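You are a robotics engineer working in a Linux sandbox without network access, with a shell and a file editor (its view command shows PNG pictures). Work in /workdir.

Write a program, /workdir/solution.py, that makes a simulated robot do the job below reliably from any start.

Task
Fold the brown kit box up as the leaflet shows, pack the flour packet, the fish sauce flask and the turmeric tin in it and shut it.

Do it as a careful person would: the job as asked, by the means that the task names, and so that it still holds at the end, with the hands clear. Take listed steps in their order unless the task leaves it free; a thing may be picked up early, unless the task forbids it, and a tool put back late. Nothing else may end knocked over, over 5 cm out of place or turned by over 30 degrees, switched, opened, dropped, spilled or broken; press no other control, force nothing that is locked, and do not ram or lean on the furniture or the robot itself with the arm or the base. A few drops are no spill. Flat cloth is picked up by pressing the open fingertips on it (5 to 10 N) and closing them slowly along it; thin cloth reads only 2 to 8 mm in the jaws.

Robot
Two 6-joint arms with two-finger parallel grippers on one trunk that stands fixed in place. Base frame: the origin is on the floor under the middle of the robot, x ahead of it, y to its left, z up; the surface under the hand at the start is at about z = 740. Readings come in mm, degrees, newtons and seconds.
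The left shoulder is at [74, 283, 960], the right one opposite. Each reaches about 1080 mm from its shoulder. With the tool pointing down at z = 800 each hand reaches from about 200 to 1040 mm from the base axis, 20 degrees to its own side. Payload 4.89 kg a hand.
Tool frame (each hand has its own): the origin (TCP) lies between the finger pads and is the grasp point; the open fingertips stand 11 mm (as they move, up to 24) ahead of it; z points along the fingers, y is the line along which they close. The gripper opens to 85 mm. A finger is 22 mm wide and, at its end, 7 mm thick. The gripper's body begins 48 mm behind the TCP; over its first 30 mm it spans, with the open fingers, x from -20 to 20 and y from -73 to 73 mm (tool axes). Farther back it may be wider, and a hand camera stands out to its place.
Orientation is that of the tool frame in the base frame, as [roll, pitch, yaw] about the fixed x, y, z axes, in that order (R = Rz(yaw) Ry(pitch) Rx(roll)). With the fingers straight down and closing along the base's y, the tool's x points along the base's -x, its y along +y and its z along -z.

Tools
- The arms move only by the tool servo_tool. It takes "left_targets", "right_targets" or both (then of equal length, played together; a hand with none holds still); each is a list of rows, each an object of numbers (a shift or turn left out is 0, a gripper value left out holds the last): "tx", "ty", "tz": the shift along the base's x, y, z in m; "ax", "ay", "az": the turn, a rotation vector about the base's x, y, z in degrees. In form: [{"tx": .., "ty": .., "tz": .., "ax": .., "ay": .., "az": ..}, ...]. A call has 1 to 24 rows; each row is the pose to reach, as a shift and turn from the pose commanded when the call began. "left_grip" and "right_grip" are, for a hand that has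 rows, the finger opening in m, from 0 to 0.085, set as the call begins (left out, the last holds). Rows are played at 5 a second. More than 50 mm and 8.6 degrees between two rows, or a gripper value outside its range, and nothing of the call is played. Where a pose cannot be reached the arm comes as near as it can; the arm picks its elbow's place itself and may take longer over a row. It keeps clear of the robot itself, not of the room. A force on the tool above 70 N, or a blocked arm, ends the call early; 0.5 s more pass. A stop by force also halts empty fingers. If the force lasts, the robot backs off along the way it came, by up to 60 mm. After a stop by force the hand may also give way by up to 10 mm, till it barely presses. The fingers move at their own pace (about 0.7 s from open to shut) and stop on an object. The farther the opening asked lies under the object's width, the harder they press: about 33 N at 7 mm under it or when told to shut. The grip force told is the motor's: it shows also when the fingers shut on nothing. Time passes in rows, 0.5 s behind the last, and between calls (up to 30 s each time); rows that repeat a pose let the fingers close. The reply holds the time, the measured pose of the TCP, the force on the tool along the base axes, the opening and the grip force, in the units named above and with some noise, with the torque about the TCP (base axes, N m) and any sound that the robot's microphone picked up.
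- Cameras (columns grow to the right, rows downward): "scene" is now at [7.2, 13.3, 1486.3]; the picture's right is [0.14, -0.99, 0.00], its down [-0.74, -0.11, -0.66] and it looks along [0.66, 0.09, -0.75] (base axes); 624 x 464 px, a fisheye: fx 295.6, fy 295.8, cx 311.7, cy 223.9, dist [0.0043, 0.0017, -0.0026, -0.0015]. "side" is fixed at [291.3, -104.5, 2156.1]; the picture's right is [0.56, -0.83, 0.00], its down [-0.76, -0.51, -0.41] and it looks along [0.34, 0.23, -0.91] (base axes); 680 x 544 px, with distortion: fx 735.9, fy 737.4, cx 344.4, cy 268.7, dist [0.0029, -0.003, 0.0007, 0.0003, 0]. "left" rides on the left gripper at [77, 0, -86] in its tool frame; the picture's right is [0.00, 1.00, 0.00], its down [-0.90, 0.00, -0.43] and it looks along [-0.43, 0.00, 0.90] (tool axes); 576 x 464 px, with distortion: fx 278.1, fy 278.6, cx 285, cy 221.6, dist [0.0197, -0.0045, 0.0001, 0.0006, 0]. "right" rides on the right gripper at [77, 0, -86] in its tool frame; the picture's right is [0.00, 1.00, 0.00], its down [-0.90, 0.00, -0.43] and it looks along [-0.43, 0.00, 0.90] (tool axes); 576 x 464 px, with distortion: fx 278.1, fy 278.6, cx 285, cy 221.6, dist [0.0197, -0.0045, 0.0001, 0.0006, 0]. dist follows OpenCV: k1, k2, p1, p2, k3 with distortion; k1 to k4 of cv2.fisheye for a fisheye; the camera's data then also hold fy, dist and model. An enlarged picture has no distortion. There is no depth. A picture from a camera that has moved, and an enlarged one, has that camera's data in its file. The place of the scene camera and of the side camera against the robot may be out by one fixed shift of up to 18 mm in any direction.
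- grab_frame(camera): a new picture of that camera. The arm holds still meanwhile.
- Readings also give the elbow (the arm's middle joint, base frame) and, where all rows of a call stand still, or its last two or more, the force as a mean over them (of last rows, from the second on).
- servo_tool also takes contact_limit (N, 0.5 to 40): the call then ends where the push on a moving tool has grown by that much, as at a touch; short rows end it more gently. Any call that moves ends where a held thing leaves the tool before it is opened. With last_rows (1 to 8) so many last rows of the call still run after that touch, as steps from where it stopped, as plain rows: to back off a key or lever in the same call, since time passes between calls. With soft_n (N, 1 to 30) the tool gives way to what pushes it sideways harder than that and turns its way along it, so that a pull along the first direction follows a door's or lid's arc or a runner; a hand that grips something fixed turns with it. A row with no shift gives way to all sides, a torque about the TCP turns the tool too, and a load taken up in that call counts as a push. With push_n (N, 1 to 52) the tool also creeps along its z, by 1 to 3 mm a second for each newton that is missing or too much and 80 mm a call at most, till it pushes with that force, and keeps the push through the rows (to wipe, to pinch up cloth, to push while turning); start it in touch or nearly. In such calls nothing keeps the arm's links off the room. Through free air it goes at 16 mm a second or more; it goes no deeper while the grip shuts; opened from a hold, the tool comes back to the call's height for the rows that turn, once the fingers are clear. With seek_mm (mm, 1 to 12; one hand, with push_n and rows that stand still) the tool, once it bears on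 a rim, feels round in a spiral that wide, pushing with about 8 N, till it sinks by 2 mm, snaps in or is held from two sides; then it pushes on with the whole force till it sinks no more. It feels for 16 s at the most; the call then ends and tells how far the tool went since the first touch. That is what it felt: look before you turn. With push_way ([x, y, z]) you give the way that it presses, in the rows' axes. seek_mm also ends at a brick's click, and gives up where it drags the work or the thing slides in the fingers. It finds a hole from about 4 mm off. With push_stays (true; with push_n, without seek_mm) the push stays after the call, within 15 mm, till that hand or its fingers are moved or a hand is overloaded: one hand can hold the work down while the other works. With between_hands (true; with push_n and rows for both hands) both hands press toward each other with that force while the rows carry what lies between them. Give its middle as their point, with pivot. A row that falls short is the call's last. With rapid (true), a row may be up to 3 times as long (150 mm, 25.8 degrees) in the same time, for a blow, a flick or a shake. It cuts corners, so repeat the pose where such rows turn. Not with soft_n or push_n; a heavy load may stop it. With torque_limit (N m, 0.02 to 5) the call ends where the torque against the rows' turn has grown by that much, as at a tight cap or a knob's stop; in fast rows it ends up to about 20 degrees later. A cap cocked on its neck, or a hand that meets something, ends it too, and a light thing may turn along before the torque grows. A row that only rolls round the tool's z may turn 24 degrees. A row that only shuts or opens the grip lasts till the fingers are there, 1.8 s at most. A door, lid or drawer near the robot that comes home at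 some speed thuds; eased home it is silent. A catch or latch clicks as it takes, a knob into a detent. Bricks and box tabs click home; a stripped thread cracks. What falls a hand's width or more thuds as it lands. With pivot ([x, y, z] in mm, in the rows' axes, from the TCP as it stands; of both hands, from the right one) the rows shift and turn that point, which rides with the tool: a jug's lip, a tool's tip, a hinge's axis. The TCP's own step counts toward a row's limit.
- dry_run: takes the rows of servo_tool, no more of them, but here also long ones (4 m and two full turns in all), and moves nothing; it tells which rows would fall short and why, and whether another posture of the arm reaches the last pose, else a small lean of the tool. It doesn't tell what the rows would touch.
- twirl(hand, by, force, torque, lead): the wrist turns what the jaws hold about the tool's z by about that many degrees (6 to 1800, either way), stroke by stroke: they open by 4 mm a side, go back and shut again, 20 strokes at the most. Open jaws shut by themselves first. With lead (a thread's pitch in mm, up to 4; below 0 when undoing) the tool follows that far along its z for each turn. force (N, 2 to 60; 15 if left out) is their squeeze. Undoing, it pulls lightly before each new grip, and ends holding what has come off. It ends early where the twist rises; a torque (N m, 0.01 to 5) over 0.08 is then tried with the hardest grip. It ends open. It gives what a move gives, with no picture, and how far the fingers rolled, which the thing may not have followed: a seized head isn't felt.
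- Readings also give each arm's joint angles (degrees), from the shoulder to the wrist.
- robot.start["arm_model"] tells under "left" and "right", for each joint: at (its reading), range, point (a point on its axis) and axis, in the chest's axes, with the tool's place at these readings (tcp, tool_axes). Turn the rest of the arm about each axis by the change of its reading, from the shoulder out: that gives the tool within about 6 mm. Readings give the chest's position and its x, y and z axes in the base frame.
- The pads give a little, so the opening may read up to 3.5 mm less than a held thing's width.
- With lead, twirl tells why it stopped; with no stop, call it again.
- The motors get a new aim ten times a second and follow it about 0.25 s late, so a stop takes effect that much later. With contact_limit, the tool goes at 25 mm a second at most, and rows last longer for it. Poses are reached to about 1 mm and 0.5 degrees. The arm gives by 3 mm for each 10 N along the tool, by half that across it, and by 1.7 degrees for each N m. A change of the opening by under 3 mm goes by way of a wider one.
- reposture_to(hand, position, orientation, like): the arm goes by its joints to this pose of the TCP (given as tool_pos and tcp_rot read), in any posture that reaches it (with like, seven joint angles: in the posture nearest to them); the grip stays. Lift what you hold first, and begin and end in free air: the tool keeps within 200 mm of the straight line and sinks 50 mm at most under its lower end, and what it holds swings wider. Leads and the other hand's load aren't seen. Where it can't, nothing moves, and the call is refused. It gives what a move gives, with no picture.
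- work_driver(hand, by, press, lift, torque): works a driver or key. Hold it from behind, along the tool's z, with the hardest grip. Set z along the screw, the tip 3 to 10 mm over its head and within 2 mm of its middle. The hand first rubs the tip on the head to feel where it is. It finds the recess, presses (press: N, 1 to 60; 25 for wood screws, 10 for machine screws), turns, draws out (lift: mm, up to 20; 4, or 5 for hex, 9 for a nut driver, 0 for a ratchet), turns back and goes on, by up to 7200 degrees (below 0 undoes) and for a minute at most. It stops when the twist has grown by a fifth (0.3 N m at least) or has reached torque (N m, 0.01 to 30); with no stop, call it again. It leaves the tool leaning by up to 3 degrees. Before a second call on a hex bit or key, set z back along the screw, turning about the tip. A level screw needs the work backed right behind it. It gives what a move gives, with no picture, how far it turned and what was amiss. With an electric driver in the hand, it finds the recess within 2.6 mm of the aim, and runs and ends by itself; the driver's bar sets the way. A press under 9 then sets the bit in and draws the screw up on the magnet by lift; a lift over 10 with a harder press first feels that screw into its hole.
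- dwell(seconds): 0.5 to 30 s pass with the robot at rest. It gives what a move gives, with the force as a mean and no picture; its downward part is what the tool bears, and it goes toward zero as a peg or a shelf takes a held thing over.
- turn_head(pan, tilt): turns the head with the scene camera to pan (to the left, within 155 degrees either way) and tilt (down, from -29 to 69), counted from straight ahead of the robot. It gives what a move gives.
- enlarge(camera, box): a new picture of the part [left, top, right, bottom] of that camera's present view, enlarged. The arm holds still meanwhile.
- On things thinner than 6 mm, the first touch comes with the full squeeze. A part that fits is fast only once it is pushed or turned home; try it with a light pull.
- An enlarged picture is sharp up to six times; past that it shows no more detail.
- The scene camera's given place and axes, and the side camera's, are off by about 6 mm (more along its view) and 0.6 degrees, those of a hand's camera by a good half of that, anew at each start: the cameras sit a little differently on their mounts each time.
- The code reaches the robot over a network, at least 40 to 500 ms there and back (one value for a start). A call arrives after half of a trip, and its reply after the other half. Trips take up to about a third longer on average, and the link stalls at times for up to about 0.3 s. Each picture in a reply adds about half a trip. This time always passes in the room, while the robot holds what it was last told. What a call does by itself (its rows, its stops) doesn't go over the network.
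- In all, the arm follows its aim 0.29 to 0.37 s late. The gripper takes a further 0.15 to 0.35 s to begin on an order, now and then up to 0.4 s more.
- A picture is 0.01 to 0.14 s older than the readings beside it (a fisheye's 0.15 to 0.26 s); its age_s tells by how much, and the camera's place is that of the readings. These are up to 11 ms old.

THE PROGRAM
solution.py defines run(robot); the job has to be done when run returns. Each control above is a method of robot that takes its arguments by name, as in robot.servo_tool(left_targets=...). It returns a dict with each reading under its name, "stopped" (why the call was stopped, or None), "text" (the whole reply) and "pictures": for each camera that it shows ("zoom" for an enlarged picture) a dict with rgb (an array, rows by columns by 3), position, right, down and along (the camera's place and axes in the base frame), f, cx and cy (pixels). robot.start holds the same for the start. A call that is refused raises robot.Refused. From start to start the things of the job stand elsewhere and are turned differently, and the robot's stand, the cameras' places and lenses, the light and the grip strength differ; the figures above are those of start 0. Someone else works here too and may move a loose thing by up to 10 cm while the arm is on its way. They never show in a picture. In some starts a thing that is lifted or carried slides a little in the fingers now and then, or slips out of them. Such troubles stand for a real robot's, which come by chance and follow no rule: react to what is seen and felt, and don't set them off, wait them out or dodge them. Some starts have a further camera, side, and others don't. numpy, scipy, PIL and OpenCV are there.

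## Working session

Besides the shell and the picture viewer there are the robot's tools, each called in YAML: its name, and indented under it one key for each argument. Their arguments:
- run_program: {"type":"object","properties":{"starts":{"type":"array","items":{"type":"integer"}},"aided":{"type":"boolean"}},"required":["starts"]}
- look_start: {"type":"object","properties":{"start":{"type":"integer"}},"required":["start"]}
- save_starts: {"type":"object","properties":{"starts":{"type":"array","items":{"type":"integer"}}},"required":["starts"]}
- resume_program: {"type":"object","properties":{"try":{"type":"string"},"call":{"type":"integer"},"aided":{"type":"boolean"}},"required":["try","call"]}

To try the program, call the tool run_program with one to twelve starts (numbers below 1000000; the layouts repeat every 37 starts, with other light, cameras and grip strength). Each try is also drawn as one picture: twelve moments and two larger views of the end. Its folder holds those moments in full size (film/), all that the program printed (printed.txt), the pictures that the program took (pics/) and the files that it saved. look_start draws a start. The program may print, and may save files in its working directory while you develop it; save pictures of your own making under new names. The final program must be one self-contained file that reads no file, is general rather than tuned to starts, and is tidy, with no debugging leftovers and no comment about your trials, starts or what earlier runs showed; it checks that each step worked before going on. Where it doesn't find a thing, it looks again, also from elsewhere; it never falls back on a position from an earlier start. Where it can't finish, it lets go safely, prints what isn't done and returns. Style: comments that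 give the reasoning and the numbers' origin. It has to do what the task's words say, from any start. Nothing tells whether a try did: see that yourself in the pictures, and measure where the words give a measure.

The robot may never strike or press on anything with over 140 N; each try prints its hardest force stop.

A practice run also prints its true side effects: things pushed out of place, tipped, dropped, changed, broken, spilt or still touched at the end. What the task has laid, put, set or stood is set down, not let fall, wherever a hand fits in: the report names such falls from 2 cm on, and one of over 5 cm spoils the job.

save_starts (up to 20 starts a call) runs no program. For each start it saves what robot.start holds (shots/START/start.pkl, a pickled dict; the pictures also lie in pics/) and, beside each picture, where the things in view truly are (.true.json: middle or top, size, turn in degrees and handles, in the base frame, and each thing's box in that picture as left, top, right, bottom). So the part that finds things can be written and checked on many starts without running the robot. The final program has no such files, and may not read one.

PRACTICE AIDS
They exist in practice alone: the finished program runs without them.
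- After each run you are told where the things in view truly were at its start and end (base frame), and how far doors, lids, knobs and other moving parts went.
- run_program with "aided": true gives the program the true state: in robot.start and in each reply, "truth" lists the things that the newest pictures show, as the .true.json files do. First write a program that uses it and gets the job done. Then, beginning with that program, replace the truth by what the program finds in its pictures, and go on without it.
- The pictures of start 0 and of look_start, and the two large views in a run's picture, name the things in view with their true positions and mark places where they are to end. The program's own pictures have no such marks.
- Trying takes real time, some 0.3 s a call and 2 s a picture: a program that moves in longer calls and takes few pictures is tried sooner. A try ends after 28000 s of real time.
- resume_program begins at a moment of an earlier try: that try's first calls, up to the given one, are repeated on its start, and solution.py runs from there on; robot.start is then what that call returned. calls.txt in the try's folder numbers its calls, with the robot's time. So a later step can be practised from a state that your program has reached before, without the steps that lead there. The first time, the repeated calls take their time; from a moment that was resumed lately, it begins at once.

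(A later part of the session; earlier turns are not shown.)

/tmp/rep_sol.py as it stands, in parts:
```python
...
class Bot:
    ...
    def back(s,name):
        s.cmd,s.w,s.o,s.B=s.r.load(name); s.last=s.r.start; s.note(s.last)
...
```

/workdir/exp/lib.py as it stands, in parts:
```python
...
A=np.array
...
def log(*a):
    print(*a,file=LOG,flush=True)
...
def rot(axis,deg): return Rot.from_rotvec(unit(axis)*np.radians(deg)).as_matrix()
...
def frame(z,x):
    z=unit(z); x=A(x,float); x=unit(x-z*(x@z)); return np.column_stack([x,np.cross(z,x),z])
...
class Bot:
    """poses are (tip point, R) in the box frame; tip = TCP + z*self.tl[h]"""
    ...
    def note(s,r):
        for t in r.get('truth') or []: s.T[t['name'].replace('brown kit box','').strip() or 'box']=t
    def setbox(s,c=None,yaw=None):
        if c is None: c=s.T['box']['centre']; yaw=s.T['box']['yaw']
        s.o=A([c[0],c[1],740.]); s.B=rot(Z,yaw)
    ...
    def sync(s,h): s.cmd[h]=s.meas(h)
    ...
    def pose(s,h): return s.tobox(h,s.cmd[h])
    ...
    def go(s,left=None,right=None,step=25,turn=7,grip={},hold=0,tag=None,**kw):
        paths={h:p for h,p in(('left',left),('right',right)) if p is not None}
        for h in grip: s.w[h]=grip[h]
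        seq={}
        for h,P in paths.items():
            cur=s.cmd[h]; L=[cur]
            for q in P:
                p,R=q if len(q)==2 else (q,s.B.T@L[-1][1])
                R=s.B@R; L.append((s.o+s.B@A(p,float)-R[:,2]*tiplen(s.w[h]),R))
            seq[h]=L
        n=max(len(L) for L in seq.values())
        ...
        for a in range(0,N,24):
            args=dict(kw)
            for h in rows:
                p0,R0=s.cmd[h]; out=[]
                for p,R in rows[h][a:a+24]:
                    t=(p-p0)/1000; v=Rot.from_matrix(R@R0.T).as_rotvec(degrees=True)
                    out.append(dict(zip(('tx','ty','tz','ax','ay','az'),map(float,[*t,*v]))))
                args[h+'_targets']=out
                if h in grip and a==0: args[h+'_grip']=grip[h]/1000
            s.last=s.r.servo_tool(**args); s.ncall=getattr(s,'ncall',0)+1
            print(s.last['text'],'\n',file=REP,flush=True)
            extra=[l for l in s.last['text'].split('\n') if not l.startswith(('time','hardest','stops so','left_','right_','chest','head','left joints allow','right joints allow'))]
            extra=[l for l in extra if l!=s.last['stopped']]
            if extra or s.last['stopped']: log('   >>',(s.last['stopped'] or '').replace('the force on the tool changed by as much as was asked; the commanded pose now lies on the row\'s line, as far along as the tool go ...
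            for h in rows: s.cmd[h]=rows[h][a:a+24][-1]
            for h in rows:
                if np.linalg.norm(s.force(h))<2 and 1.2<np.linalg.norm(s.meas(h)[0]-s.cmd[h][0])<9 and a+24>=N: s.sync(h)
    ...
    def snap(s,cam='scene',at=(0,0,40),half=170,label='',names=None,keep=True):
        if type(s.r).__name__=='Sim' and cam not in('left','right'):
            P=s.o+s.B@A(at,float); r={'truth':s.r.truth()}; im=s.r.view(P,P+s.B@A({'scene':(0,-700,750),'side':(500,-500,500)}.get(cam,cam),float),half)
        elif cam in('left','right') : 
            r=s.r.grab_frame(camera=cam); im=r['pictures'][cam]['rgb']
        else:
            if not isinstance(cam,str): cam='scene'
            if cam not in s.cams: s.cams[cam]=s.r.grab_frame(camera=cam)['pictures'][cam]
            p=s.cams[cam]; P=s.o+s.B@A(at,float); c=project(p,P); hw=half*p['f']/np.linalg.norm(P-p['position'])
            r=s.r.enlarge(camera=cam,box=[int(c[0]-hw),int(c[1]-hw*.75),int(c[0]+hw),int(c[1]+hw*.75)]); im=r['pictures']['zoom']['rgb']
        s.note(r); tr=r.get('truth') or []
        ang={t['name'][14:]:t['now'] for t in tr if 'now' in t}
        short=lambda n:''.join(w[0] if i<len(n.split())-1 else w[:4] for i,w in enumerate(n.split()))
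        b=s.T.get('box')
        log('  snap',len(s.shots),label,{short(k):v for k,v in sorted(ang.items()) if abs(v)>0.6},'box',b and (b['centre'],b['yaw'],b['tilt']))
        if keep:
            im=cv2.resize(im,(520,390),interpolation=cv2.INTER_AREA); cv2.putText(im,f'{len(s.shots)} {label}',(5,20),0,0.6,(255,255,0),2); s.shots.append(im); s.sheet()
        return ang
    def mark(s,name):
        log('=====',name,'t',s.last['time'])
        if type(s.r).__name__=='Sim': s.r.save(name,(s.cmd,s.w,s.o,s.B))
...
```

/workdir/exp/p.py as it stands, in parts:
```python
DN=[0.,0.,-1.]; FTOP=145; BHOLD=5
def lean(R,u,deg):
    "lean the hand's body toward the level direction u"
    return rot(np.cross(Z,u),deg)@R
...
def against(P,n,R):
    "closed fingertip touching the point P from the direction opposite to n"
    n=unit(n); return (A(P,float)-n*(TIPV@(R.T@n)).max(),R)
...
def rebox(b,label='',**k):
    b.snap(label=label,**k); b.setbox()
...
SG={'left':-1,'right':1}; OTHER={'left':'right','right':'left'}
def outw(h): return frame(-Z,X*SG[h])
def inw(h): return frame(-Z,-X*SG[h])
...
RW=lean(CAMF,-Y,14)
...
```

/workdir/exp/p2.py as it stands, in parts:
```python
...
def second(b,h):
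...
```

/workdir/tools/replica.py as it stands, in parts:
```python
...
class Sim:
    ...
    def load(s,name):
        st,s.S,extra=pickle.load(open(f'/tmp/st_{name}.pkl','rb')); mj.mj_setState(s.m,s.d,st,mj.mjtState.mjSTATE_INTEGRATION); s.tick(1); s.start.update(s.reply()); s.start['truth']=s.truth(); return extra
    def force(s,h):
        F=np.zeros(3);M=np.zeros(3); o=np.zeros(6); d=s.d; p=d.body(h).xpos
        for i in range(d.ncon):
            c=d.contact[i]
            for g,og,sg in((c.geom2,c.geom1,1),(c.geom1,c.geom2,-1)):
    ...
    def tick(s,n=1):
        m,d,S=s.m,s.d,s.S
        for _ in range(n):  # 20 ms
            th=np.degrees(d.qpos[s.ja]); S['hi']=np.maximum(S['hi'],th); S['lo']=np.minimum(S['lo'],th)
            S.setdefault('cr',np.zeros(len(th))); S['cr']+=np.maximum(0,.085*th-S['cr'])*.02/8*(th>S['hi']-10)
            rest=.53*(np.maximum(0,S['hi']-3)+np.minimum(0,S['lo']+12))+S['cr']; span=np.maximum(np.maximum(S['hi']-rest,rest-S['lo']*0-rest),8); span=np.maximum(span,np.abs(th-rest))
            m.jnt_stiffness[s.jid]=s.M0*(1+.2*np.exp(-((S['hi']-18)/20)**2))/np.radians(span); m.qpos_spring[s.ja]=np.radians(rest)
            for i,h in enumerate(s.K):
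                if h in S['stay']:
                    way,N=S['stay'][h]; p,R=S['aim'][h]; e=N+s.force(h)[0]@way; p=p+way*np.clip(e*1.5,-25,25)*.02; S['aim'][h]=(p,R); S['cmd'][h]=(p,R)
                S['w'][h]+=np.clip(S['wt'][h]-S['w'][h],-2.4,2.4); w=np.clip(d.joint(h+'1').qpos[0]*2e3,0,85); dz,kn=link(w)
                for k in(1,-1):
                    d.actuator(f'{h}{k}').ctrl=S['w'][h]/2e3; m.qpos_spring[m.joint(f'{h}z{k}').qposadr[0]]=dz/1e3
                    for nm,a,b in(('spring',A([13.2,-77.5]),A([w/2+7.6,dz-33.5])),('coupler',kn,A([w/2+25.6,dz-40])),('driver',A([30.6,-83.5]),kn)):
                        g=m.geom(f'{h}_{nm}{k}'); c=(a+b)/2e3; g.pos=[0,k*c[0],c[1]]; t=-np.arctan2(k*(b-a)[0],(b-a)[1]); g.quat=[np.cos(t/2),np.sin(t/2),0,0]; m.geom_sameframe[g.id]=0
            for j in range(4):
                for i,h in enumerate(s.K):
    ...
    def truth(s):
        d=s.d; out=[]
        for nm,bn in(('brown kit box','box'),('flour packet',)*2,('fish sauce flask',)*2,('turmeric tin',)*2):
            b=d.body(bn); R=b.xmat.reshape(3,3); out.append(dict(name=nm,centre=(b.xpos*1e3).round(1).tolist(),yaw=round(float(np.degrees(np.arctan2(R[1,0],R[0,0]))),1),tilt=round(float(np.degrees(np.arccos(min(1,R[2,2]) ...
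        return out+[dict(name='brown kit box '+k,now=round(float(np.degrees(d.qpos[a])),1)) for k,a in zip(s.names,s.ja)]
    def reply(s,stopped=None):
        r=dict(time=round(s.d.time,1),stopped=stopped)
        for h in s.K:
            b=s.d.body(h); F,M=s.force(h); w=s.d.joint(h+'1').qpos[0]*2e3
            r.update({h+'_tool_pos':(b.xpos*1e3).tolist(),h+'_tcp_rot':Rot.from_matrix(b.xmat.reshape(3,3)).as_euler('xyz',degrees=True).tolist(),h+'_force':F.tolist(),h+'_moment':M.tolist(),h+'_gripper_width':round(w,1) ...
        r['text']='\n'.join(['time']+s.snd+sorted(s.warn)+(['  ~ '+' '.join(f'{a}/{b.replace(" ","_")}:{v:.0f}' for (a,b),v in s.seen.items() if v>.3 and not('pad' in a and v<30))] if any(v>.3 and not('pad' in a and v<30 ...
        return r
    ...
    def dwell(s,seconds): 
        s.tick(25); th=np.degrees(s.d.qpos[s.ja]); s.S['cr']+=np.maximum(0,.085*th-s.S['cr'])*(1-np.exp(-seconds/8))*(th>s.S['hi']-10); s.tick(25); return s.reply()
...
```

resume_program:
  try: "020_start0"
  call: 125
  aided: true

```text
start 0: the program ran to its end; ended at 352 s after 64 calls; force stops 0; side effects: none; picture: runs/022_start0/film.png
truly, at the start (base frame, mm): brown kit box middle [691.0, 68.0, 741.0], turned -90.0 degrees; flour packet middle [664.0, 453.0, 748.0], turned -146.0 degrees; brown kit box inside top [695.0, 68.0, 743.0], turned -90.0 degrees; fish sauce flask middle [724.0, -288.0, 748.0], turned -164.0 degrees; turmeric tin middle [838.0, -215.0, 748.0], turned -55.0 degrees; brown kit box left inner wall middle [692.0, 277.0, 741.0], turned to 0.0 degrees (shut 90.0, open 0.0); brown kit box right front ear middle [599.0, -47.0, 741.0], turned to -0.0 degrees (shut 90.0, open 0.0); brown kit box left wall top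 middle [692.0, 238.0, 741.0], turned to 0.0 degrees (shut 90.0, open 0.0); brown kit box right inner wall middle [690.0, -141.0, 741.0], turned to 0.0 degrees (shut 90.0, open 0.0); brown kit box left front ear middle [600.0, 184.0, 741.0], turned to -0.0 degrees (shut 90.0, open 0.0); brown kit box right wall top middle [691.0, -102.0, 741.0], turned to 0.0 degrees (shut 90.0, open 0.0); brown kit box left outer wall middle [691.0, 198.0, 741.0], turned to -0.0 degrees (shut 90.0, open 0.0); brown kit box right outer wall middle [691.0, -62.0, 741.0], turned to -0.0 degrees (shut 90.0, open 0.0); brown kit box front wall middle [598.0, 69.0, 741.0], turned to -0.0 degrees (shut 90.0, open 0.0); brown kit box left back ear middle [783.0, 183.0, 741.0], turned to 0.0 degrees (shut 90.0, open 0.0); brown kit box right back ear middle [782.0, -47.0, 741.0], turned to 0.0 degrees (shut 90.0, open 0.0)
truly, at the end (base frame, mm): brown kit box middle [673.0, 70.0, 741.0], turned -88.0 degrees; flour packet middle [664.0, 453.0, 748.0], turned -146.0 degrees; brown kit box inside top [677.0, 70.0, 743.0], turned -88.0 degrees; fish sauce flask middle [724.0, -288.0, 748.0], turned -164.0 degrees; turmeric tin middle [838.0, -215.0, 748.0], turned -55.0 degrees; brown kit box left wall top middle [670.0, 160.0, 815.0], turned to 75.9 degrees (shut 90.0, open 0.0); brown kit box right lid wing middle [740.0, -37.0, 869.0], turned to 1.1 degrees (shut 90.0, open 0.0); brown kit box left lid wing middle [734.0, 181.0, 869.0], turned to -0.0 degrees (shut 90.0, open 0.0); brown kit box right wall top middle [676.0, -20.0, 815.0], turned to 86.4 degrees (shut 90.0, open 0.0); brown kit box left front ear middle [634.0, 159.0, 779.0], turned to 89.5 degrees (shut 90.0, open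 0.0); brown kit box right front ear middle [640.0, -21.0, 779.0], turned to 89.5 degrees (shut 90.0, open 0.0); brown kit box left outer wall middle [670.0, 164.0, 778.0], turned to 89.7 degrees (shut 90.0, open 0.0); brown kit box right outer wall middle [676.0, -23.0, 778.0], turned to 89.8 degrees (shut 90.0, open 0.0); brown kit box left inner wall middle [670.0, 156.0, 780.0], turned to 103.4 degrees (shut 90.0, open 0.0); brown kit box right inner wall middle [675.0, -16.0, 779.0], turned to 93.0 degrees (shut 90.0, open 0.0); brown kit box left back ear middle [703.0, 161.0, 778.0], turned to 89.5 degrees (shut 90.0, open 0.0)
truly, parts that move: brown kit box left inner wall turns from 90 (shut) to 0 (open) degrees: 0 at the start, 0 to 119.7 on the way, 103.4 at the end; brown kit box right front ear turns from 90 (shut) to 0 (open) degrees: -0 at the start, -0 to 90 on the way, 89.5 at the end; brown kit box left wall top turns from 90 (shut) to 0 (open) degrees: 0 at the start, 0 to 79.6 on the way, 75.9 at the end; brown kit box right inner wall turns from 90 (shut) to 0 (open) degrees: 0 at the start, 0 to 109.9 on the way, 93 at the end; brown kit box left front ear turns from 90 (shut) to 0 (open) degrees: -0 at the start, -0 to 90 on the way, 89.5 at the end; brown kit box right wall top turns from 90 (shut) to 0 (open) degrees: 0 at the start, 0 to 88 on the way, 86.4 at the end; brown kit box left outer wall turns from 90 (shut) to 0 (open) degrees: -0 at the start, -0 to 90.3 on the way, 89.7 at the end; brown kit box right outer wall turns from 90 (shut) to 0 (open) degrees: -0 at the start, -0 to 90.3 on the way, 89.8 at the end
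```

```bash
cd /workdir; ./last | cut -c1-300
```

```text
/workdir/runs/022_start0
  snap 0 start {'bwall': 87.0, 'lbear': 89.6, 'lfear': 89.8, 'liwall': 112.3, 'lowall': 90.0, 'lwtop': 66.1, 'rbear': 88.8, 'rfear': 86.9, 'rlwing': 1.2, 'rwtop': 0.7} box ([627.0, 70.0, 742.0], -88.0, 0)
start t 251.6 l tip[-89.7   4.5  19.4] err[0. 0. 0.] F[-2.8  0.2 -0.7] w10.6 r tip[90.3 20.8 35.2] err[0. 0. 0.] F[ 0.5  0.5 10.3] w2.8
seat t 261.0 l tip[-92.    6.5  35.4] err[0. 0. 0.] F[-8.3 -3.1 39.9] w9.7
  snap 0 seat {'lbear': 89.9, 'lfear': 89.9, 'liwall': 110.6, 'lowall': 90.3, 'lwtop': 69.4, 'rbear': 87.3, 'rfear': 86.9, 'rlwing': 1.1, 'rwtop': 0.7} box ([630.0, 72.0, 741.0], -90.0, 0)
eased t 262.1 l tip[-92.    6.6  35. ] err[  0.    0.1 -12.4] F[-5.3  1.3 14.9] w9.7
seat t 272.0 l tip[-91.7   5.8  24.5] err[0. 0. 0.] F[-5.4 -0.9 35.7] w9.9
  snap 0 seat {'fwall': 82.2, 'lbear': 89.9, 'lfear': 89.9, 'liwall': 107.5, 'lowall': 90.3, 'lwtop': 72.6, 'rbear': 87.2, 'rfear': 86.9, 'rlwing': 1.1, 'rwtop': 0.7} box ([631.0, 72.0, 741.0], -90.0, 0)
eased t 273.1 l tip[-91.5   5.1  24. ] err[  0.2  -0.6 -12.5] F[0.2 1.1 6.5] w9.5
   >>  ['heard: click, click']
seat t 282.6 l tip[-90.8   4.5  47.1] err[0. 0. 0.] F[ -8.8 -10.5  47.5] w9.5
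  snap 0 seat {'lbear': 90.0, 'lfear': 90.0, 'liwall': 100.7, 'lowall': 90.3, 'lwtop': 79.5, 'rbear': 88.0, 'rfear': 86.9, 'rlwing': 1.1, 'rwtop': 0.7} box ([631.0, 71.0, 741.0], -89.0, 0)
eased t 283.8 l tip[-90.7   4.6  47.2] err[  0.1   0.1 -11.9] F[-9.2 -7.2 20.7] w9.5
  snap 0  {'bwall': 89.3, 'fwall': 82.8, 'lbear': 89.5, 'lfear': 89.5, 'liwall': 102.0, 'lowall': 89.8, 'lwtop': 78.3, 'rlwing': 1.1} box ([632.0, 70.0, 742.0], -88.0, 0)
  snap 0 lifted {'bwall': 89.3, 'fwall': 82.9, 'lbear': 89.5, 'lfear': 89.5, 'liwall': 102.0, 'lowall': 89.8, 'lwtop': 78.3, 'rwtop': 0.7} box ([673.0, 73.0, 756.0], -88.0, 6)
down t 302.9 l tip[-89.2  -0.4  45.5] err[0. 0. 0.] F[-2.  -1.6 10.8] w9.6
  snap 1  {'bwall': 88.6, 'fwall': 82.9, 'lbear': 89.9, 'lfear': 89.9, 'liwall': 103.2, 'lowall': 90.3, 'lwtop': 77.0, 'riwall': 11.2, 'rowall': 19.0, 'rwtop': 12.9} box ([673.0, 71.0, 742.0], -88.0, 0)
a90 t 307.0 r tip[101.8   8.3 138.9] err[0. 0. 0.] F[0.9 0.2 0. ] w39.2
r160 t 311.2 r tip[76.5  2.1 98.8] err[0. 0. 0.] F[1.3 0.5 0.4] w76.0
down t 313.4 r tip[77.5  5.9 39. ] err[-0.5  1.9  1. ] F[-0.6 -0.1  2.2] w76.0
  snap 1 down {'lbear': 89.5, 'lfear': 89.5, 'liwall': 103.2, 'lowall': 89.8, 'lwtop': 77.0, 'rbear': 89.6, 'rfear': 89.6, 'riwall': 42.9, 'rowall': 90.0, 'rwtop': 86.6} box ([673.0, 71.0, 741.0], -88.0, 0)
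w46 t 315.5 r tip[85.8  6.1 23.6] err[0.8 2.1 0.6] F[-1.8 -0.3  0.8] w46.6
  snap 1 w46 {'lbear': 89.5, 'lfear': 89.5, 'liwall': 103.2, 'lowall': 89.8, 'lwtop': 77.0, 'rbear': 89.5, 'rfear': 89.5, 'riwall': 68.2, 'rowall': 89.7, 'rwtop': 88.0} box ([673.0, 71.0, 741.0], -88.0, 0)
w24 t 317.8 r tip[87.9  6.  20.3] err[-2.6  2.   1.3] F[-8.   0.6  1.1] w25.4
  snap 1 w24 {'lbear': 89.5, 'lfear': 89.5, 'liwall': 103.2, 'lowall': 89.8, 'lwtop': 77.0, 'rbear': 89.4, 'rfear': 89.4, 'riwall': 84.3, 'rowall': 89.1, 'rwtop': 83.4} box ([673.0, 69.0, 741.0], -88.0, 0)
w14 t 320.2 r tip[89.4  5.7 20.8] err[-1.1  1.7  1.8] F[-3.4 -0.1  3.6] w16.8
  snap 2 w14 {'lbear': 89.5, 'lfear': 89.5, 'liwall': 103.2, 'lowall': 89.8, 'lwtop': 77.0, 'rbear': 89.5, 'rfear': 89.4, 'riwall': 100.1, 'rowall': 89.4, 'rwtop': 73.1} box ([673.0, 69.0, 741.0], -88.0, 0)
   >> stopped in row 5 (right hand): the held thing left the tool; the commanded pose is now the measured one 
w10 t 324.2 r tip[90.6  4.3 19. ] err[0.1 0.3 0. ] F[ 2.9  1.3 -0.5] w11.3
  snap 2 w10 {'lbear': 89.5, 'lfear': 89.5, 'liwall': 103.2, 'lowall': 89.9, 'lwtop': 77.0, 'rbear': 89.5, 'rfear': 89.5, 'riwall': 109.1, 'rowall': 89.9, 'rwtop': 69.3} box ([673.0, 70.0, 742.0], -88.0, 0)
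w0 t 326.6 r tip[91.   4.4 19.4] err[0.5 0.4 0.4] F[2.6 0.8 0.4] w9.2
  snap 2 w0 {'lbear': 89.6, 'lfear': 89.6, 'liwall': 103.2, 'lowall': 90.0, 'lwtop': 77.0, 'rbear': 89.6, 'rfear': 89.6, 'riwall': 109.9, 'rowall': 90.0, 'rwtop': 70.1} box ([673.0, 70.0, 742.0], -88.0, 0)
   >>  ['heard: click, click']
seat t 335.9 r tip[90.6  4.3 47.6] err[0. 0. 0.] F[ 5.5 -8.4 47.4] w9.9
  snap 3 seat {'lbear': 89.5, 'lfear': 89.5, 'liwall': 103.2, 'lowall': 89.8, 'lwtop': 77.0, 'rbear': 89.9, 'rfear': 89.9, 'riwall': 93.4, 'rlwing': 1.1, 'rowall': 90.3, 'rwtop': 87.0} box ([673.0, 70.0, 741.0], -88.0, 0)
eased t 337.0 r tip[90.8  4.4 47.3] err[  0.2   0.1 -12.2] F[ 2.9 -3.8 25.2] w9.9
  snap 3 open {'lbear': 89.5, 'lfear': 89.5, 'liwall': 103.4, 'lowall': 89.7, 'lwtop': 75.9, 'rbear': 89.5, 'rfear': 89.5, 'riwall': 93.0, 'rlwing': 1.1, 'rowall': 89.8, 'rwtop': 86.4} box ([673.0, 70.0, 741.0], -88.0, 0)
  snap 4 done {'lbear': 89.5, 'lfear': 89.5, 'liwall': 103.4, 'lowall': 89.7, 'lwtop': 75.9, 'rfear': 89.5, 'riwall': 93.0, 'rlwing': 1.1, 'rowall': 89.8, 'rwtop': 86.4} box ([673.0, 70.0, 741.0], -88.0, 0)
  snap 5 done {'lbear': 89.5, 'lfear': 89.5, 'liwall': 103.4, 'lowall': 89.7, 'lwtop': 75.9, 'rfear': 89.5, 'riwall': 93.0, 'rlwing': 1.1, 'rowall': 89.8, 'rwtop': 86.4} box ([673.0, 70.0, 741.0], -88.0, 0)
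```

View /workdir/runs/022_start0/sheet0.jpg

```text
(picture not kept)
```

```bash
cd /workdir
python3 - <<'E'
import re
s=open('tools/replica.py').read()
s=s.replace("m.qpos_spring[s.ja]=np.radians(rest)\n","m.qpos_spring[s.ja]=np.radians(rest)\n            for k,a in S.get('frozen',{}).items(): j=m.joint(k); m.jnt_stiffness[j.id]=4; m.qpos_spring[j.qposadr[0]]=np.radians(a)\n")
s=s.replace("    lf={}\n","""    lf={}
    def erect(s,x,y,yaw,bw=88.5):
        F={'front wall':83,'back wall':bw}
        for k in('left','right'): F.update({k+' front ear':90,k+' back ear':90,k+' outer wall':90,k+' wall top':84,k+' inner wall':96})
        s.S['frozen']=F
        for k,a in F.items():
            s.d.joint(k).qpos=np.radians(a)
            if 'ear' in k or 'inner' in k or 'top' in k: s.m.geom_conaffinity[s.m.body(k).geomadr[0]]=6 if 'ear' in k else 7; s.m.geom_contype[s.m.body(k).geomadr[0]]=0
        s.S['latch']={}; s.inner=[]
        s.d.qpos[:3]=[x/1e3,y/1e3,.7415]; s.d.qpos[3:7]=[np.cos(np.radians(yaw/2)),0,0,np.sin(np.radians(yaw/2))]; s.tick(20); s.start.update(s.reply()); s.start['truth']=s.truth()
""")
s=s.replace("mj.mj_setState(s.m,s.d,st,mj.mjtState.mjSTATE_INTEGRATION); s.tick(1)","mj.mj_setState(s.m,s.d,st,mj.mjtState.mjSTATE_INTEGRATION)\n        for k in s.S.get('frozen',{}):\n            s.inner=[]\n            if 'ear' in k or 'inner' in k or 'top' in k: s.m.geom_conaffinity[s.m.body(k).geomadr[0]]=6 if 'ear' in k else 7; s.m.geom_contype[s.m.body(k).geomadr[0]]=0\n        s.tick(1)")
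open('tools/replica.py','w').write(s)
s=open('exp/lib.py').read()
s=s.replace("for h in grip: s.w[h]=grip[h]","for h in grip: s.w[h]=np.ravel(grip[h])[-1]")
s=s.replace("args[h+'_grip']=grip[h]/1000","args[h+'_grip']=float(np.ravel(grip[h])[0])/1000")
open('exp/lib.py','w').write(s)
E
cat > exp/p3.py <<'E'
GOODS={'flour packet':(52,17),'fish sauce flask':(36,16),'turmeric tin':(51,16)}
def pack(b,name,x,z,tilt):
    t=b.T[name]; w,hh=GOODS[name]; c=b.B.T@(A(t['centre'])-b.o); h='left' if c[0]<0 else 'right'; c[2]=5
    u=b.B.T@rot(Z,t['yaw'])@X; u=-Y if 'tin' in name else u*-np.sign(u[1]); R=lean(frame(-Z,u),u,14)
    b.go(**{h:[(c+Z*120,R),c+Z*20]},grip={h:w+22},step=40); b.go(**{h:[c+Z*3]},step=10)
    b.go(**{h:[c]},grip={h:(w-10,w)},hold=4,tag='grasp')
    b.go(**{h:[c+Z*110]},step=30); r=b.r.dwell(seconds=1); log('weight',r[h+'_mean force'] if h+'_mean force' in r else r[h+'_force'])
    R=rot(Y,-tilt*np.sign(x))@RW; P=A([x,4,z+5+w/2*np.sin(np.radians(tilt))]); up=rot(Y,-tilt*np.sign(x))@Z
    b.go(**{h:[(P+up*110,R),P+up*6]},step=30,tag='over')
    b.go(**{h:[P-Z*6]},contact_limit=2.5,step=2,tag='set'); b.snap(label=name,half=180,at=(0,0,60))
    b.go(**{h:[b.pose(h)[0]+Z*.5]},grip={h:w+7},hold=4); b.sync(h)
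    b.go(**{h:[b.pose(h)[0]+up*110,((230*SG[h],-60,170),RW)]},step=30); b.snap(label='packed',half=180,at=(0,0,30),keep=False)
    log('  at',(b.B.T@(A(b.T[name]['centre'])-b.o)).round(1),b.T[name].get('tilt'),b.T[name]['yaw']); b.setbox()
YL=58.5
def side(h,deg): return lean(inw(h),X*SG[h],deg)
def pinch_lid(b,h):
    s=SG[h]; R=side(h,50); P=A([62*s,YL+1,139]); up=-R[:,2]
    b.go(**{h:[(P+up*110+X*s*20,R)]},grip={h:50},step=40); b.go(**{h:[P+up*5]},step=25)
    b.go(**{h:[P]},grip={h:0},hold=5,tag='lid'); rebox(b,'lid',half=260,at=(0,40,120),keep=False)
def leave(b,h,w,d=90):
    b.sync(h); b.go(**{h:[b.pose(h)]},grip={h:w},hold=4); p,R=b.pose(h); b.go(**{h:[p-R[:,2]*d]},step=30)
def tuck(b,h,end=112):
    s=SG[h]; R=side(h,55); H=A([48*s,YL+2,185])
    def P(t,r=48):
        t=np.radians(t); e=Z*np.cos(t)-Y*np.sin(t); n=-Y*np.cos(t)-Z*np.sin(t); return against(H+e*r-n*1.5,n,R)
    p=P(-25)[0]
    b.go(**{h:[(p+X*s*140,R),p]},grip={h:0},step=40)
    b.go(**{h:[P(t) for t in list(range(-10,end-5,15))+[end]]},step=12,hold=2,tag='tuck'); b.snap(label='tuck',half=260,at=(0,40,120))
    b.go(**{h:[P(t) for t in range(end-15,30,-15)]+[P(35)[0]+X*s*130]},step=16); b.snap(label='tuck rel',half=260,at=(0,40,120),keep=False)
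def wing(b,h,shut=9):
    s=SG[h]; R=side(h,70); w=76
    F=lambda x,y:(A([x*s,y+w/2,138]),R)     # the front finger's pad
    y0=YL+1
    b.go(**{h:[F(200,y0+28)]},grip={h:w},step=40)
    b.go(**{h:[F(124,y0+24),F(122,y0),F(112,y0-24),F(98,y0-40),F(86,y0-46),F(68,y0-45),F(50,y0-40)]},step=12,tag='wing'); b.snap(label='wing',half=260,at=(0,40,120))
    b.go(**{h:[(A([40*s,y0-shut/2+1.5,135]),R)]},grip={h:shut},hold=5,tag='vice'); b.snap(label='vice',half=260,at=(0,40,120),keep=False)
    b.go(**{h:[F(50,y0-40)]},grip={h:w},hold=3)
    b.go(**{h:[F(68,y0-45),F(86,y0-46),F(110,y0-46),F(200,y0-46)]},step=16); b.snap(label='wing rel',half=260,at=(0,40,120),keep=False)
def hold_front(b,h):
    s=SG[h]; R=lean(outw(h),X*s,22); P=A([12*s,-60,42]); up=-R[:,2]
    b.go(**{h:[((200*s,-90,150),R),(P+up*70-Y*5,R)]},grip={h:40},step=40); b.go(**{h:[P-Y*2+up*3]},step=25)
    b.go(**{h:[P+Y*2]},grip={h:0},hold=5)
    b.go(**{h:[b.pose(h)]},push_n=12,push_way=DN,push_stays=True,hold=5,tag='pinch'); rebox(b,'pinched',half=260,at=(0,40,120),keep=False)
def corner(f,t,w):
    "middle of the fingertips, open by w, that sit on both slopes of the corner between lid and tuck"
    f,q=np.radians(f),np.radians(180-f-t); K=A([0,YL-110*np.sin(f),75+110*np.cos(f)])+1.5*(Z*(np.sin(f)+np.sin(q))+Y*(np.cos(f)-np.cos(q)))/(1-np.cos(f+q))*0
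    o=1.5/np.cos(f)+1.5/np.cos(q); d=min((w-o)/(np.tan(f)+np.tan(q)),47*np.cos(q))
    return K+Y*(w/2-d*np.tan(q)-1.5/np.cos(q))-Z*d
def shut(b,h):
    s=SG[h]; R=outw(h); S=lambda l,k=False:b.snap(label=l,half=220,at=(0,10,100),keep=k)
    w=54; P=lambda y,z:(A([0,y+w/2,z]),R)
    b.go(**{h:[((150*s,0,270),R),P(24,250)]},grip={h:w},step=40)
    b.go(**{h:[P(22,215),P(12,185),corner(10,108,w)]},step=10,tag='c10'); S('c10',True)
    b.go(**{h:[corner(f,110,w) for f in(15,20,25,30,35)]},step=10,tag='c35'); S('c35')
    w=64; b.go(**{h:[corner(f,110,w) for f in(38,42,46)]},grip={h:w},step=8,tag='c46'); S('c46')
    w=74; b.go(**{h:[corner(f,110,w) for f in(48,51,54)]},grip={h:w},step=8,tag='c54'); S('c54',True)
    b.go(**{h:[corner(f,t,w) for f,t in((58,110),(62,109),(66,106))]},step=8,tag='c66'); S('c66')
    u=50; B=lambda f:A([0,YL-u*np.sin(np.radians(f))-42.5,76.5+u*np.cos(np.radians(f))])
    b.go(**{h:[B(f) for f in(70,75,80,85,90)]},grip={h:85},step=4,tag='c90'); S('c90',True)
    b.go(**{h:[b.pose(h)[0]+Z*40]},step=6); S('rel',True)
E
cat > exp/t5.py <<'E'
def run(robot):
    b=Bot(robot)
    if type(robot).__name__=='Sim': robot.erect(673,70,-88); b.note(robot.start); b.setbox()
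    else:
        b.T={'flour packet':dict(centre=[664,453,748],yaw=-146),'fish sauce flask':dict(centre=[724,-288,748],yaw=-164),'turmeric tin':dict(centre=[838,-215,748],yaw=-55)}; b.setbox([673,70],-88)
    pack(b,'fish sauce flask',34,3,9); pack(b,'flour packet',-33,3,11); pack(b,'turmeric tin',-25,20,3); b.mark('packed')
    pinch_lid(b,'left'); tuck(b,'right'); wing(b,'right'); b.mark('wingR'); hold_front(b,'right'); leave(b,'left',50,110); wing(b,'left'); b.mark('wingL')
    leave(b,'right',30,70); b.go(right=[(200,-90,170)],step=40); rebox(b,'wings',half=220,at=(0,10,100)); b.mark('wings')
    shut(b,'right')
E
time ./rep exp/p.py exp/p2.py exp/p3.py exp/t5.py | cut -c1-250 | sed -e "s/'[lr][bf]ear': [0-9.]*, //g" -e "s/'[lr][oi]wall': [0-9.]*, //g" -e "s/'[lr]wtop': [0-9.]*,\? \?//g"
```

```text
replica 58 calls 131 s; real 49 peak 47
grasp t 5.9 r tip[359.6  38.5   5. ] err[ 0. -0. -0.] F[ 0.  -0.  -0.4] w35.6
weight [2.7400304247748863e-13, 3.552713678800501e-15, -0.39239999999762915]
over t 12.1 r tip[33.1  4.  16.7] err[-0. -0. -0.] F[ 0.  -0.  -0.4] w35.6
   >> touch 
set t 13.0 r tip[33.5  4.  10.5] err[0. 0. 0.] F[-0.1 -0.   1.2] w35.6
  snap 0 fish sauce flask {'bwall': 88.5, 'fwall': 83.0, } box ([673.0, 70.0, 741.6], -88.0, 0.1)
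  snap 1 packed {'bwall': 88.5, 'fwall': 83.0, } box ([673.1, 70.0, 741.5], -88.0, 0.1)
  at [33.9  3.6 11.1] 0.0 -178.0
grasp t 22.6 l tip[-383.1    4.3    5. ] err[ 0. -0. -0.] F[ 0.  -0.  -0.5] w51.6
weight [3.810285420513537e-13, 2.984279490192421e-13, -0.4904999999970907]
over t 29.0 l tip[-31.9   4.   18.8] err[ 0. -0. -0.] F[-0.  -0.  -0.5] w51.6
   >> touch 
set t 30.0 l tip[-32.5   4.   11.7] err[0. 0. 0.] F[0.1 0.  1.6] w51.7
  snap 1 flour packet {'bwall': 88.5, 'fwall': 83.0, } box ([673.2, 69.9, 741.6], -88.1, 0.1)
  snap 2 packed {'bwall': 88.5, 'fwall': 83.0, } box ([673.2, 69.9, 741.6], -88.1, 0.1)
  at [-33.    3.4  11.6] 0.1 -178.0
grasp t 39.6 r tip[289.9 155.4   5. ] err[-0. -0. -0.] F[-0.  -0.  -0.3] w49.5
   >>  ['  ~ Rpad/turmeric_tin:34']
weight [1.4924980473729477e-08, 5.866791497055601e-10, -0.29430005990520414]
   >>  ['  ~ Rpad/turmeric_tin:33 Rspring/right_lid_wing:44 Rfoll/right_lid_wing:7 Rfoll/lid:1 Rbase/right_lid_wing:2']
over t 45.8 r tip[-24.7   4.   32.3] err[ 0.  0. -0.] F[ 0.3  0.3 -0. ] w49.6
   >> touch ['  ~ Rbase/right_lid_wing:1 Rbracket/right_lid_wing:2']
set t 46.5 r tip[-24.7   4.   28.5] err[0. 0. 0.] F[0.6 0.2 0.9] w49.6
  snap 2 turmeric tin {'bwall': 89.6, 'fwall': 83.0, 'lid': 9.1, 'rlwing': 2.6, } box ([587.6, 228
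   >>  ['  ~ Rbase/right_lid_wing:2 Rbracket/right_lid_wing:4']
   >>  ['  ~ Rbase/right_lid_wing:1 Rbracket/right_lid_wing:3']
  snap 3 packed {'bwall': 88.5, 'fwall': 83.0, 'lid': 7.1, 'rlwing': 1.9, } box ([587.2, 228.8, 74
  at [-24.9   3.5   8. ] 0.1 -54.3
===== packed t 51.3
   >>  ['  ~ Lfoll/tuck:1']
lid t 58.1 l tip[-62.   59.5 139. ] err[-0.  0. -0.] F[-0.4 -0.2 -0.7] w2.8
  snap 3 lid {'bwall': 87.6, 'fwall': 83.0, 'lid': 4.7, 'rlwing': 2.0, } box ([584.9, 230.7, 743.7
   >>  ['  ~ Rback/tuck:6']
tuck t 67.3 r tip[ 48.1  11.5 177.7] err[ 0.1 -0.1 -0.1] F[ 0.3 -1.1  3.4] w-0.2
  snap 3 tuck {'bwall': 87.7, 'fwall': 83.0, 'lid': 6.6, 'rlwing': 2.0, 'tuck': 109.9} box ([583
   >>  ['  ~ Rback/tuck:4']
  snap 4 tuck rel {'bwall': 87.7, 'fwall': 83.0, 'lid': 4.9, 'rlwing': 2.0, 'tuck': 59.5} box ([
   >>  ['  ~ Rback/right_lid_wing:4']
wing t 76.9 r tip[ 50.3  57.5 137.6] err[ 0.3 -0.  -0.4] F[ 2.5 -0.1 -0.4] w76.0
  snap 4 wing {'bwall': 87.6, 'fwall': 83.0, 'lid': 5.1, 'rlwing': 131.4, 'tuck': 59.5} box ([58
vice t 78.7 r tip[ 40.   56.8 134.6] err[ 0.   0.3 -0.4] F[0.  3.  0.5] w10.0
  snap 5 vice {'bwall': 87.6, 'fwall': 83.0, 'lid': 4.1, 'rlwing': 171.2, 'tuck': 59.5} box ([58
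  snap 5 wing rel {'bwall': 87.6, 'fwall': 83.0, 'lid': 4.9, 'rlwing': 93.8, 'tuck': 59.5} box (
===== wingR t 83.1
   >>  ['IK right [ 32.  17. 116. 154.  78. 305.] 0']
   >>  ['IK right [ 40.  38.  89. 145.  77. 324.] 0']
   >>  ['IK right [ 41.  46.  85. 149.  77. 325.] 0']
   >>  ['IK right [ 40.  46.  85. 149.  77. 325.] 0']
   >>  ['IK right [ 40.  46.  85. 149.  77. 325.] 0']
pinch t 95.3 r tip[ 11.7 -57.7  36.3] err[0. 0. 0.] F[-3.6  0.6 11.6] w2.7
  snap 5 pinched {'bwall': 85.6, 'fwall': 89.1, 'lid': 4.3, 'rlwing': 93.8, 'tuck': 59.5} box ([
   >>  ['  ~ Lback/left_lid_wing:5 Rbase/right_lid_wing:4']
wing t 104.3 l tip[-50.4  57.6 138.1] err[-0.4  0.1  0.1] F[-2.8 -0.5  0.5] w76.1
  snap 5 wing {'bwall': 87.7, 'fwall': 89.0, 'llwing': 137.0, 'lid': 6.9, 'rlwing': 93.8, 'tuck'
vice t 106.1 l tip[-40.1  56.6 135.2] err[-0.1  0.1  0.2] F[ 0.5 -0.7  0.1] w9.5
  snap 6 vice {'bwall': 86.7, 'fwall': 89.0, 'llwing': 172.1, 'lid': 4.5, 'rlwing': 93.8, 'tuck'
  snap 6 wing rel {'bwall': 88.5, 'fwall': 89.3, 'llwing': 94.3, 'lid': 7.5, 'rlwing': 93.8, 'tu
===== wingL t 110.5
   >>  ['IK right [ 40.  47.  85. 150.  77. 325.] 0']
   >>  ['IK right [ 39.  39.  89. 145.  76. 324.] 0']
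   >>  ['IK right [ 31.  15. 114. 144.  74. 315.] 0']
  snap 6 wings {'bwall': 88.5, 'fwall': 83.0, 'llwing': 94.3, 'lid': 7.5, 'rlwing': 93.8, 'tuck'
===== wings t 114.9
   >>  ['IK right [ 39.  61.  17.  78.  90. 321.] 0']
   >>  ['IK right [ 40.  55.  41.  96.  90. 323.] 0']
c10 t 119.9 r tip[ -0.4  21.4 160.6] err[-0.4 -0.4 -0.6] F[-0.9 -1.2  4.9] w54.2
  snap 7 c10 {'bwall': 90.2, 'fwall': 83.0, 'llwing': 94.3, 'lid': 19.1, 'rlwing': 93.8, 'tuck':
   >>  ['IK right [ 42.  54.  48. 102.  90. 324.] 0']
c35 t 121.5 r tip[ -0.3  -4.9 128.2] err[-0.3 -0.3 -0.9] F[-1.  -0.9  2. ] w54.2
  snap 8 c35 {'bwall': 90.1, 'fwall': 83.0, 'llwing': 94.3, 'lid': 48.1, 'rlwing': 93.8, 'tuck':
   >>  ['IK right [ 42.  54.  50. 104.  90. 324.] 0']
c46 t 122.9 r tip[ -0.3  -8.6 109.9] err[-0.3 -0.2 -0.8] F[-1.4 -0.6  2.8] w64.3
  snap 8 c46 {'bwall': 90.4, 'fwall': 83.0, 'llwing': 94.3, 'lid': 58.4, 'rlwing': 93.8, 'tuck':
   >>  ['IK right [ 42.  55.  51. 106.  90. 324.] 0']
c54 t 124.3 r tip[-0.3 -7.2 96.8] err[-0.3 -0.1 -0.8] F[-0.4 -0.1  3. ] w74.2
  snap 8 c54 {'bwall': 90.6, 'fwall': 83.0, 'llwing': 94.3, 'lid': 67.5, 'rlwing': 93.8, 'tuck':
   >>  ['IK right [ 42.  55.  52. 107.  90. 325.] 0']
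c66 t 125.5 r tip[ -0.3 -10.6  90.1] err[-0.3 -0.  -0.8] F[-0.1  0.8  2.9] w74.0
  snap 9 c66 {'bwall': 90.6, 'fwall': 83.0, 'llwing': 94.3, 'lid': 75.0, 'rlwing': 93.8, 'tuck':
   >>  ['IK right [ 44.  55.  56. 110.  90. 326.] 0']
c90 t 128.9 r tip[ -0.5 -33.9  77.8] err[-0.5  0.1  1.3] F[-5.8  1.6 16.6] w85.0
  snap 9 c90 {'bwall': 90.6, 'fwall': 82.8, 'llwing': 94.3, 'lid': 86.8, 'rlwing': 93.1, 'tuck':
   >>  ['IK right [ 44.  53.  54. 106.  90. 326.] 0']
  snap 10 rel {'bwall': 89.1, 'fwall': 83.0, 'llwing': 94.3, 'lid': 57.2, 'rlwing': 93.8, 'tuck'
real	0m50.601s
user	0m49.996s
sys	0m0.377s
```

```bash
cd /workdir; python3 - <<'E'
s=open('exp/p3.py').read()
s=s.replace("b.go(**{h:[(P+up*110,R),P+up*6]},step=30,tag='over')","b.go(**{h:[((230*SG[h],-15,115),RW),(P+up*110,R),P+up*6]},step=30,tag='over')")
open('exp/p3.py','w').write(s)
s=open('exp/lib.py').read()
s=s.replace("{short(k):v for k,v in sorted(ang.items()) if abs(v)>0.6}","' '.join(f'{short(k)}={v}' for k,v in sorted(ang.items()) if abs(v)>0.6 and not any(q in k for q in getattr(s,'hide',())))")
open('exp/lib.py','w').write(s)
s=open('exp/t5.py').read()
s=s.replace("b=Bot(robot)\n","b=Bot(robot); b.hide=('ear','outer','inner','top')\n")
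open('exp/t5.py','w').write(s)
E
./rep exp/p.py exp/p2.py exp/p3.py exp/t5.py | cut -c1-200 | sed -n '17,200p'; tail -2 runs/022_start0/calls.txt; ./mk exp/p.py exp/p2.py exp/p3.py exp/t5.py
```

```text
  at [-33.1   3.4  11.6] 0.1 -178.1
grasp t 40.0 r tip[289.9 155.4   5. ] err[-0. -0. -0.] F[-0.  -0.  -0.3] w49.5
   >>  ['  ~ Rpad/turmeric_tin:33']
weight [2.328046638799819e-08, 6.376108530048441e-10, -0.29430009340678437]
over t 47.0 r tip[-24.7   4.   32.3] err[ 0. -0. -0.] F[-0.  -0.  -0.3] w49.6
   >> touch 
set t 48.1 r tip[-24.9   4.   25. ] err[0. 0. 0.] F[-0.3 -0.   0.5] w49.6
  snap 2 turmeric tin bwall=88.5 fwall=83.0 box ([673.2, 69.9, 741.6], -88.1, 0.1)
  snap 3 packed bwall=88.5 fwall=83.0 box ([673.3, 69.9, 741.6], -88.1, 0.1)
  at [-25.4   3.6  28.1] 0.0 -54.4
===== packed t 52.9
lid t 60.1 l tip[-62.   59.4 139. ] err[-0.  -0.1  0. ] F[-0.3 -0.3  0.2] w2.9
  snap 3 lid bwall=88.6 fwall=83.0 lid=1.3 box ([674.2, 70.1, 741.6], -88.2, 0.1)
   >>  ['  ~ Rback/tuck:6']
tuck t 68.9 r tip[ 48.1  11.6 178.1] err[ 0.1 -0.1  0.4] F[ 1.3 -1.1  3.8] w-0.1
  snap 3 tuck bwall=87.5 fwall=83.0 lid=2.7 tuck=112.2 box ([672.4, 70.8, 741.7], -88.4, 0.2)
   >>  ['  ~ Rback/tuck:4']
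  snap 4 tuck rel bwall=88.6 fwall=83.0 lid=1.4 tuck=60.7 box ([674.2, 70.2, 741.6], -88.1, 0.1)
   >>  ['  ~ Rback/right_lid_wing:4']
wing t 78.5 r tip[ 50.3  57.5 138. ] err[ 0.3 -0.  -0. ] F[ 2.7 -0.2 -0.3] w76.0
  snap 4 wing bwall=88.5 fwall=83.0 lid=1.6 rlwing=133.6 tuck=60.7 box ([673.8, 70.9, 741.5], -88.5, 0.0)
vice t 80.3 r tip[ 40.   56.3 135. ] err[-0.  -0.2  0. ] F[-0.8 -1.7  0.9] w9.3
  snap 5 vice bwall=88.9 fwall=83.0 lid=1.1 rlwing=172.1 tuck=60.7 box ([675.5, 69.8, 741.6], -87.9, 0.1)
  snap 5 wing rel bwall=88.8 fwall=83.0 lid=1.1 rlwing=94.3 tuck=60.7 box ([674.9, 70.0, 741.6], -88.0, 0.1)
===== wingR t 84.7
pinch t 96.9 r tip[ 11.9 -57.8  41.5] err[0. 0. 0.] F[-1.2  0.5 11.8] w2.8
  snap 5 pinched bwall=88.1 fwall=89.2 lid=1.7 rlwing=94.3 tuck=60.7 box ([673.7, 70.1, 741.5], -88.2, 0.1)
   >>  ['  ~ Lback/left_lid_wing:5 Rbase/right_lid_wing:3']
wing t 105.9 l tip[-50.3  57.5 138. ] err[-0.3 -0.  -0. ] F[-2.3 -0.6 -1.5] w76.1
  snap 5 wing bwall=87.8 fwall=89.1 llwing=132.0 lid=1.6 rlwing=94.3 tuck=60.7 box ([673.5, 69.9, 741.6], -88.4, 0.1)
vice t 107.7 l tip[-40.2  56.5 135.2] err[-0.2 -0.   0.2] F[-0.3 -0.6  2.9] w9.5
  snap 6 vice bwall=87.7 fwall=89.3 llwing=171.8 lid=2.0 rlwing=94.3 tuck=60.7 box ([673.5, 70.2, 741.5], -88.3, 0.1)
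  snap 6 wing rel bwall=88.4 fwall=89.5 llwing=94.2 lid=2.2 rlwing=94.3 tuck=60.7 box ([673.3, 70.5, 741.5], -88.2, 0.1)
===== wingL t 112.1
  snap 6 wings bwall=88.5 fwall=83.0 llwing=94.2 lid=2.4 rlwing=94.3 tuck=60.7 box ([678.9, 71.0, 741.6], -87.8, 0.1)
===== wings t 116.5
c10 t 121.5 r tip[ -0.1  21.5 160.5] err[-0.1 -0.2 -0.7] F[-0.1 -0.7  4.2] w54.1
  snap 7 c10 bwall=90.2 fwall=83.1 llwing=94.2 lid=13.8 rlwing=94.3 tuck=108.3 box ([679.1, 71.0, 741.2], -87.8, 0.1)
c35 t 123.1 r tip[ -0.   -4.9 128.5] err[-0.  -0.3 -0.6] F[-0.2 -1.8  5. ] w54.6
  snap 8 c35 bwall=89.2 fwall=83.0 llwing=94.1 lid=39.1 rlwing=94.2 tuck=104.4 box ([683.7, 71.2, 741.6], -87.8, 0.1)
c46 t 124.5 r tip[ -0.   -8.6 110.2] err[-0.  -0.3 -0.6] F[-0.1 -2.1  5.7] w64.7
  snap 8 c46 bwall=88.7 fwall=83.0 llwing=94.1 lid=55.7 rlwing=94.2 tuck=90.5 box ([690.8, 71.5, 741.5], -87.9, 0.1)
c54 t 125.9 r tip[-0.  -7.4 97. ] err[-0.  -0.3 -0.6] F[ 0.1 -2.1  5. ] w74.4
  snap 8 c54 bwall=88.7 fwall=83.0 llwing=94.1 lid=66.7 rlwing=94.2 tuck=78.5 box ([695.1, 71.6, 741.5], -87.8, 0.1)
c66 t 127.1 r tip[ -0.1 -10.6  90.1] err[-0.1 -0.1 -0.8] F[-0.2 -0.2  3.1] w74.1
  snap 9 c66 bwall=90.6 fwall=83.0 llwing=94.1 lid=73.3 rlwing=94.2 tuck=66.2 box ([695.8, 71.7, 741.6], -87.8, 0.1)
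c90 t 130.5 r tip[ -0.1 -34.3  77.7] err[-0.1 -0.3  1.2] F[ 0.1 -0.7  7.4] w85.0
  snap 9 c90 bwall=91.0 fwall=82.6 llwing=94.1 lid=84.3 rlwing=94.2 tuck=36.9 box ([674.1, 71.0, 740.7], -87.7, 0.1)
  snap 10 rel bwall=89.1 fwall=83.0 llwing=94.1 lid=57.5 rlwing=94.2 tuck=64.7 box ([672.1, 71.0, 741.6], -87.7, 0.1)
188 351.4 s grab_frame
189 351.5 s enlarge
mock ok 58 calls 131 s
```

```bash
cd /workdir; python3 - <<'E'
s=open('exp/p3.py').read()
s=s.replace("def shut(b,h):","""def backstop(b,h):
    s=SG[h]; R=rot(Z,32*s)@side(h,55); P,_=against((6*s,58.5,30),-Y,R)
    b.go(**{h:[(P+A([190*s,45,70]),R),P+A([60*s,22,5]),P+Y*14]},grip={h:0},step=35); b.go(**{h:[P]},step=7,tag='stop')
def shut(b,h):""")
s=s.replace("s=SG[h]; R=outw(h); S=","backstop(b,OTHER[h]); s=SG[h]; R=outw(h); S=")
s=s.replace("YL=58.5","YL=58.")
open('exp/p3.py','w').write(s)
E
cat > exp/r.py <<'E'
def run(robot):
    b=Bot(robot); b.hide=('ear','outer','inner','top'); b.back('wings'); shut(b,'right')
E
./rep exp/p.py exp/p2.py exp/p3.py exp/r.py | cut -c1-200; ./mk exp/p.py exp/p2.py exp/p3.py exp/t5.py
```

```text
replica 60 calls 136 s; real 7 peak 21
   >>  ['  ~ Lcoupler/back_wall:4']
stop t 120.5 l tip[-6.1 67.1 29.9] err[-0.1  0.1 -0.1] F[-0.1  1.9  1.8] w0.0
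c10 t 125.5 r tip[ -0.1  21.  160.6] err[-0.1 -0.3 -0.7] F[-0.3 -0.8  4.6] w54.1
  snap 0 c10 bwall=90.5 fwall=83.0 llwing=94.2 lid=14.0 rlwing=94.3 tuck=110.7 box ([676.2, 71.0, 741.6], -86.4, 0.1)
   >>  ['  ~ Lcoupler/back_wall:2']
c35 t 127.1 r tip[ -0.1  -5.5 128.4] err[-0.1 -0.4 -0.8] F[-0.4 -2.6  3.7] w54.5
  snap 1 c35 bwall=90.5 fwall=83.0 llwing=94.1 lid=37.1 rlwing=94.2 tuck=112.8 box ([678.1, 71.8, 741.6], -85.9, 0.1)
   >>  ['  ~ Lcoupler/back_wall:3']
c46 t 128.5 r tip[ -0.1  -9.3 109.9] err[-0.1 -0.5 -0.9] F[-0.6 -3.1  2.8] w64.5
  snap 1 c46 bwall=90.4 fwall=83.0 llwing=94.1 lid=48.8 rlwing=94.2 tuck=110.4 box ([680.0, 73.3, 741.5], -84.2, 0.1)
   >>  ['  ~ Lcoupler/back_wall:2 Lback/back_wall:1']
c54 t 129.9 r tip[-0.1 -8.1 96.7] err[-0.1 -0.5 -0.9] F[-0.3 -3.4  2.4] w74.6
  snap 1 c54 bwall=90.1 fwall=83.0 llwing=94.1 lid=56.3 rlwing=94.2 tuck=110.4 box ([679.9, 73.7, 741.6], -83.9, 0.0)
   >>  ['  ~ Lcoupler/back_wall:12']
c66 t 131.1 r tip[  0.1 -11.4  90.6] err[ 0.1 -0.3 -0.4] F[  2.2 -10.2  18.6] w74.8
  snap 2 c66 bwall=90.1 fwall=83.0 llwing=94.1 lid=64.9 rlwing=94.2 tuck=106.5 box ([679.8, 73.7, 740.9], -84.1, 0.0)
c90 t 134.5 r tip[ -0.1 -34.6  75.8] err[-0.1 -0.1 -0.7] F[-0.2 -0.3  4.7] w85.0
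  snap 2 c90 bwall=89.5 fwall=82.9 llwing=94.1 lid=91.9 rlwing=94.2 tuck=87.5 box ([662.9, 73.7, 741.5], -85.1, 0.1)
  snap 3 rel bwall=88.6 fwall=82.3 llwing=94.1 lid=78.1 rlwing=94.2 tuck=95.4 box ([662.9, 73.7, 741.6], -85.1, 0.1)
mock ok 60 calls 135 s
```

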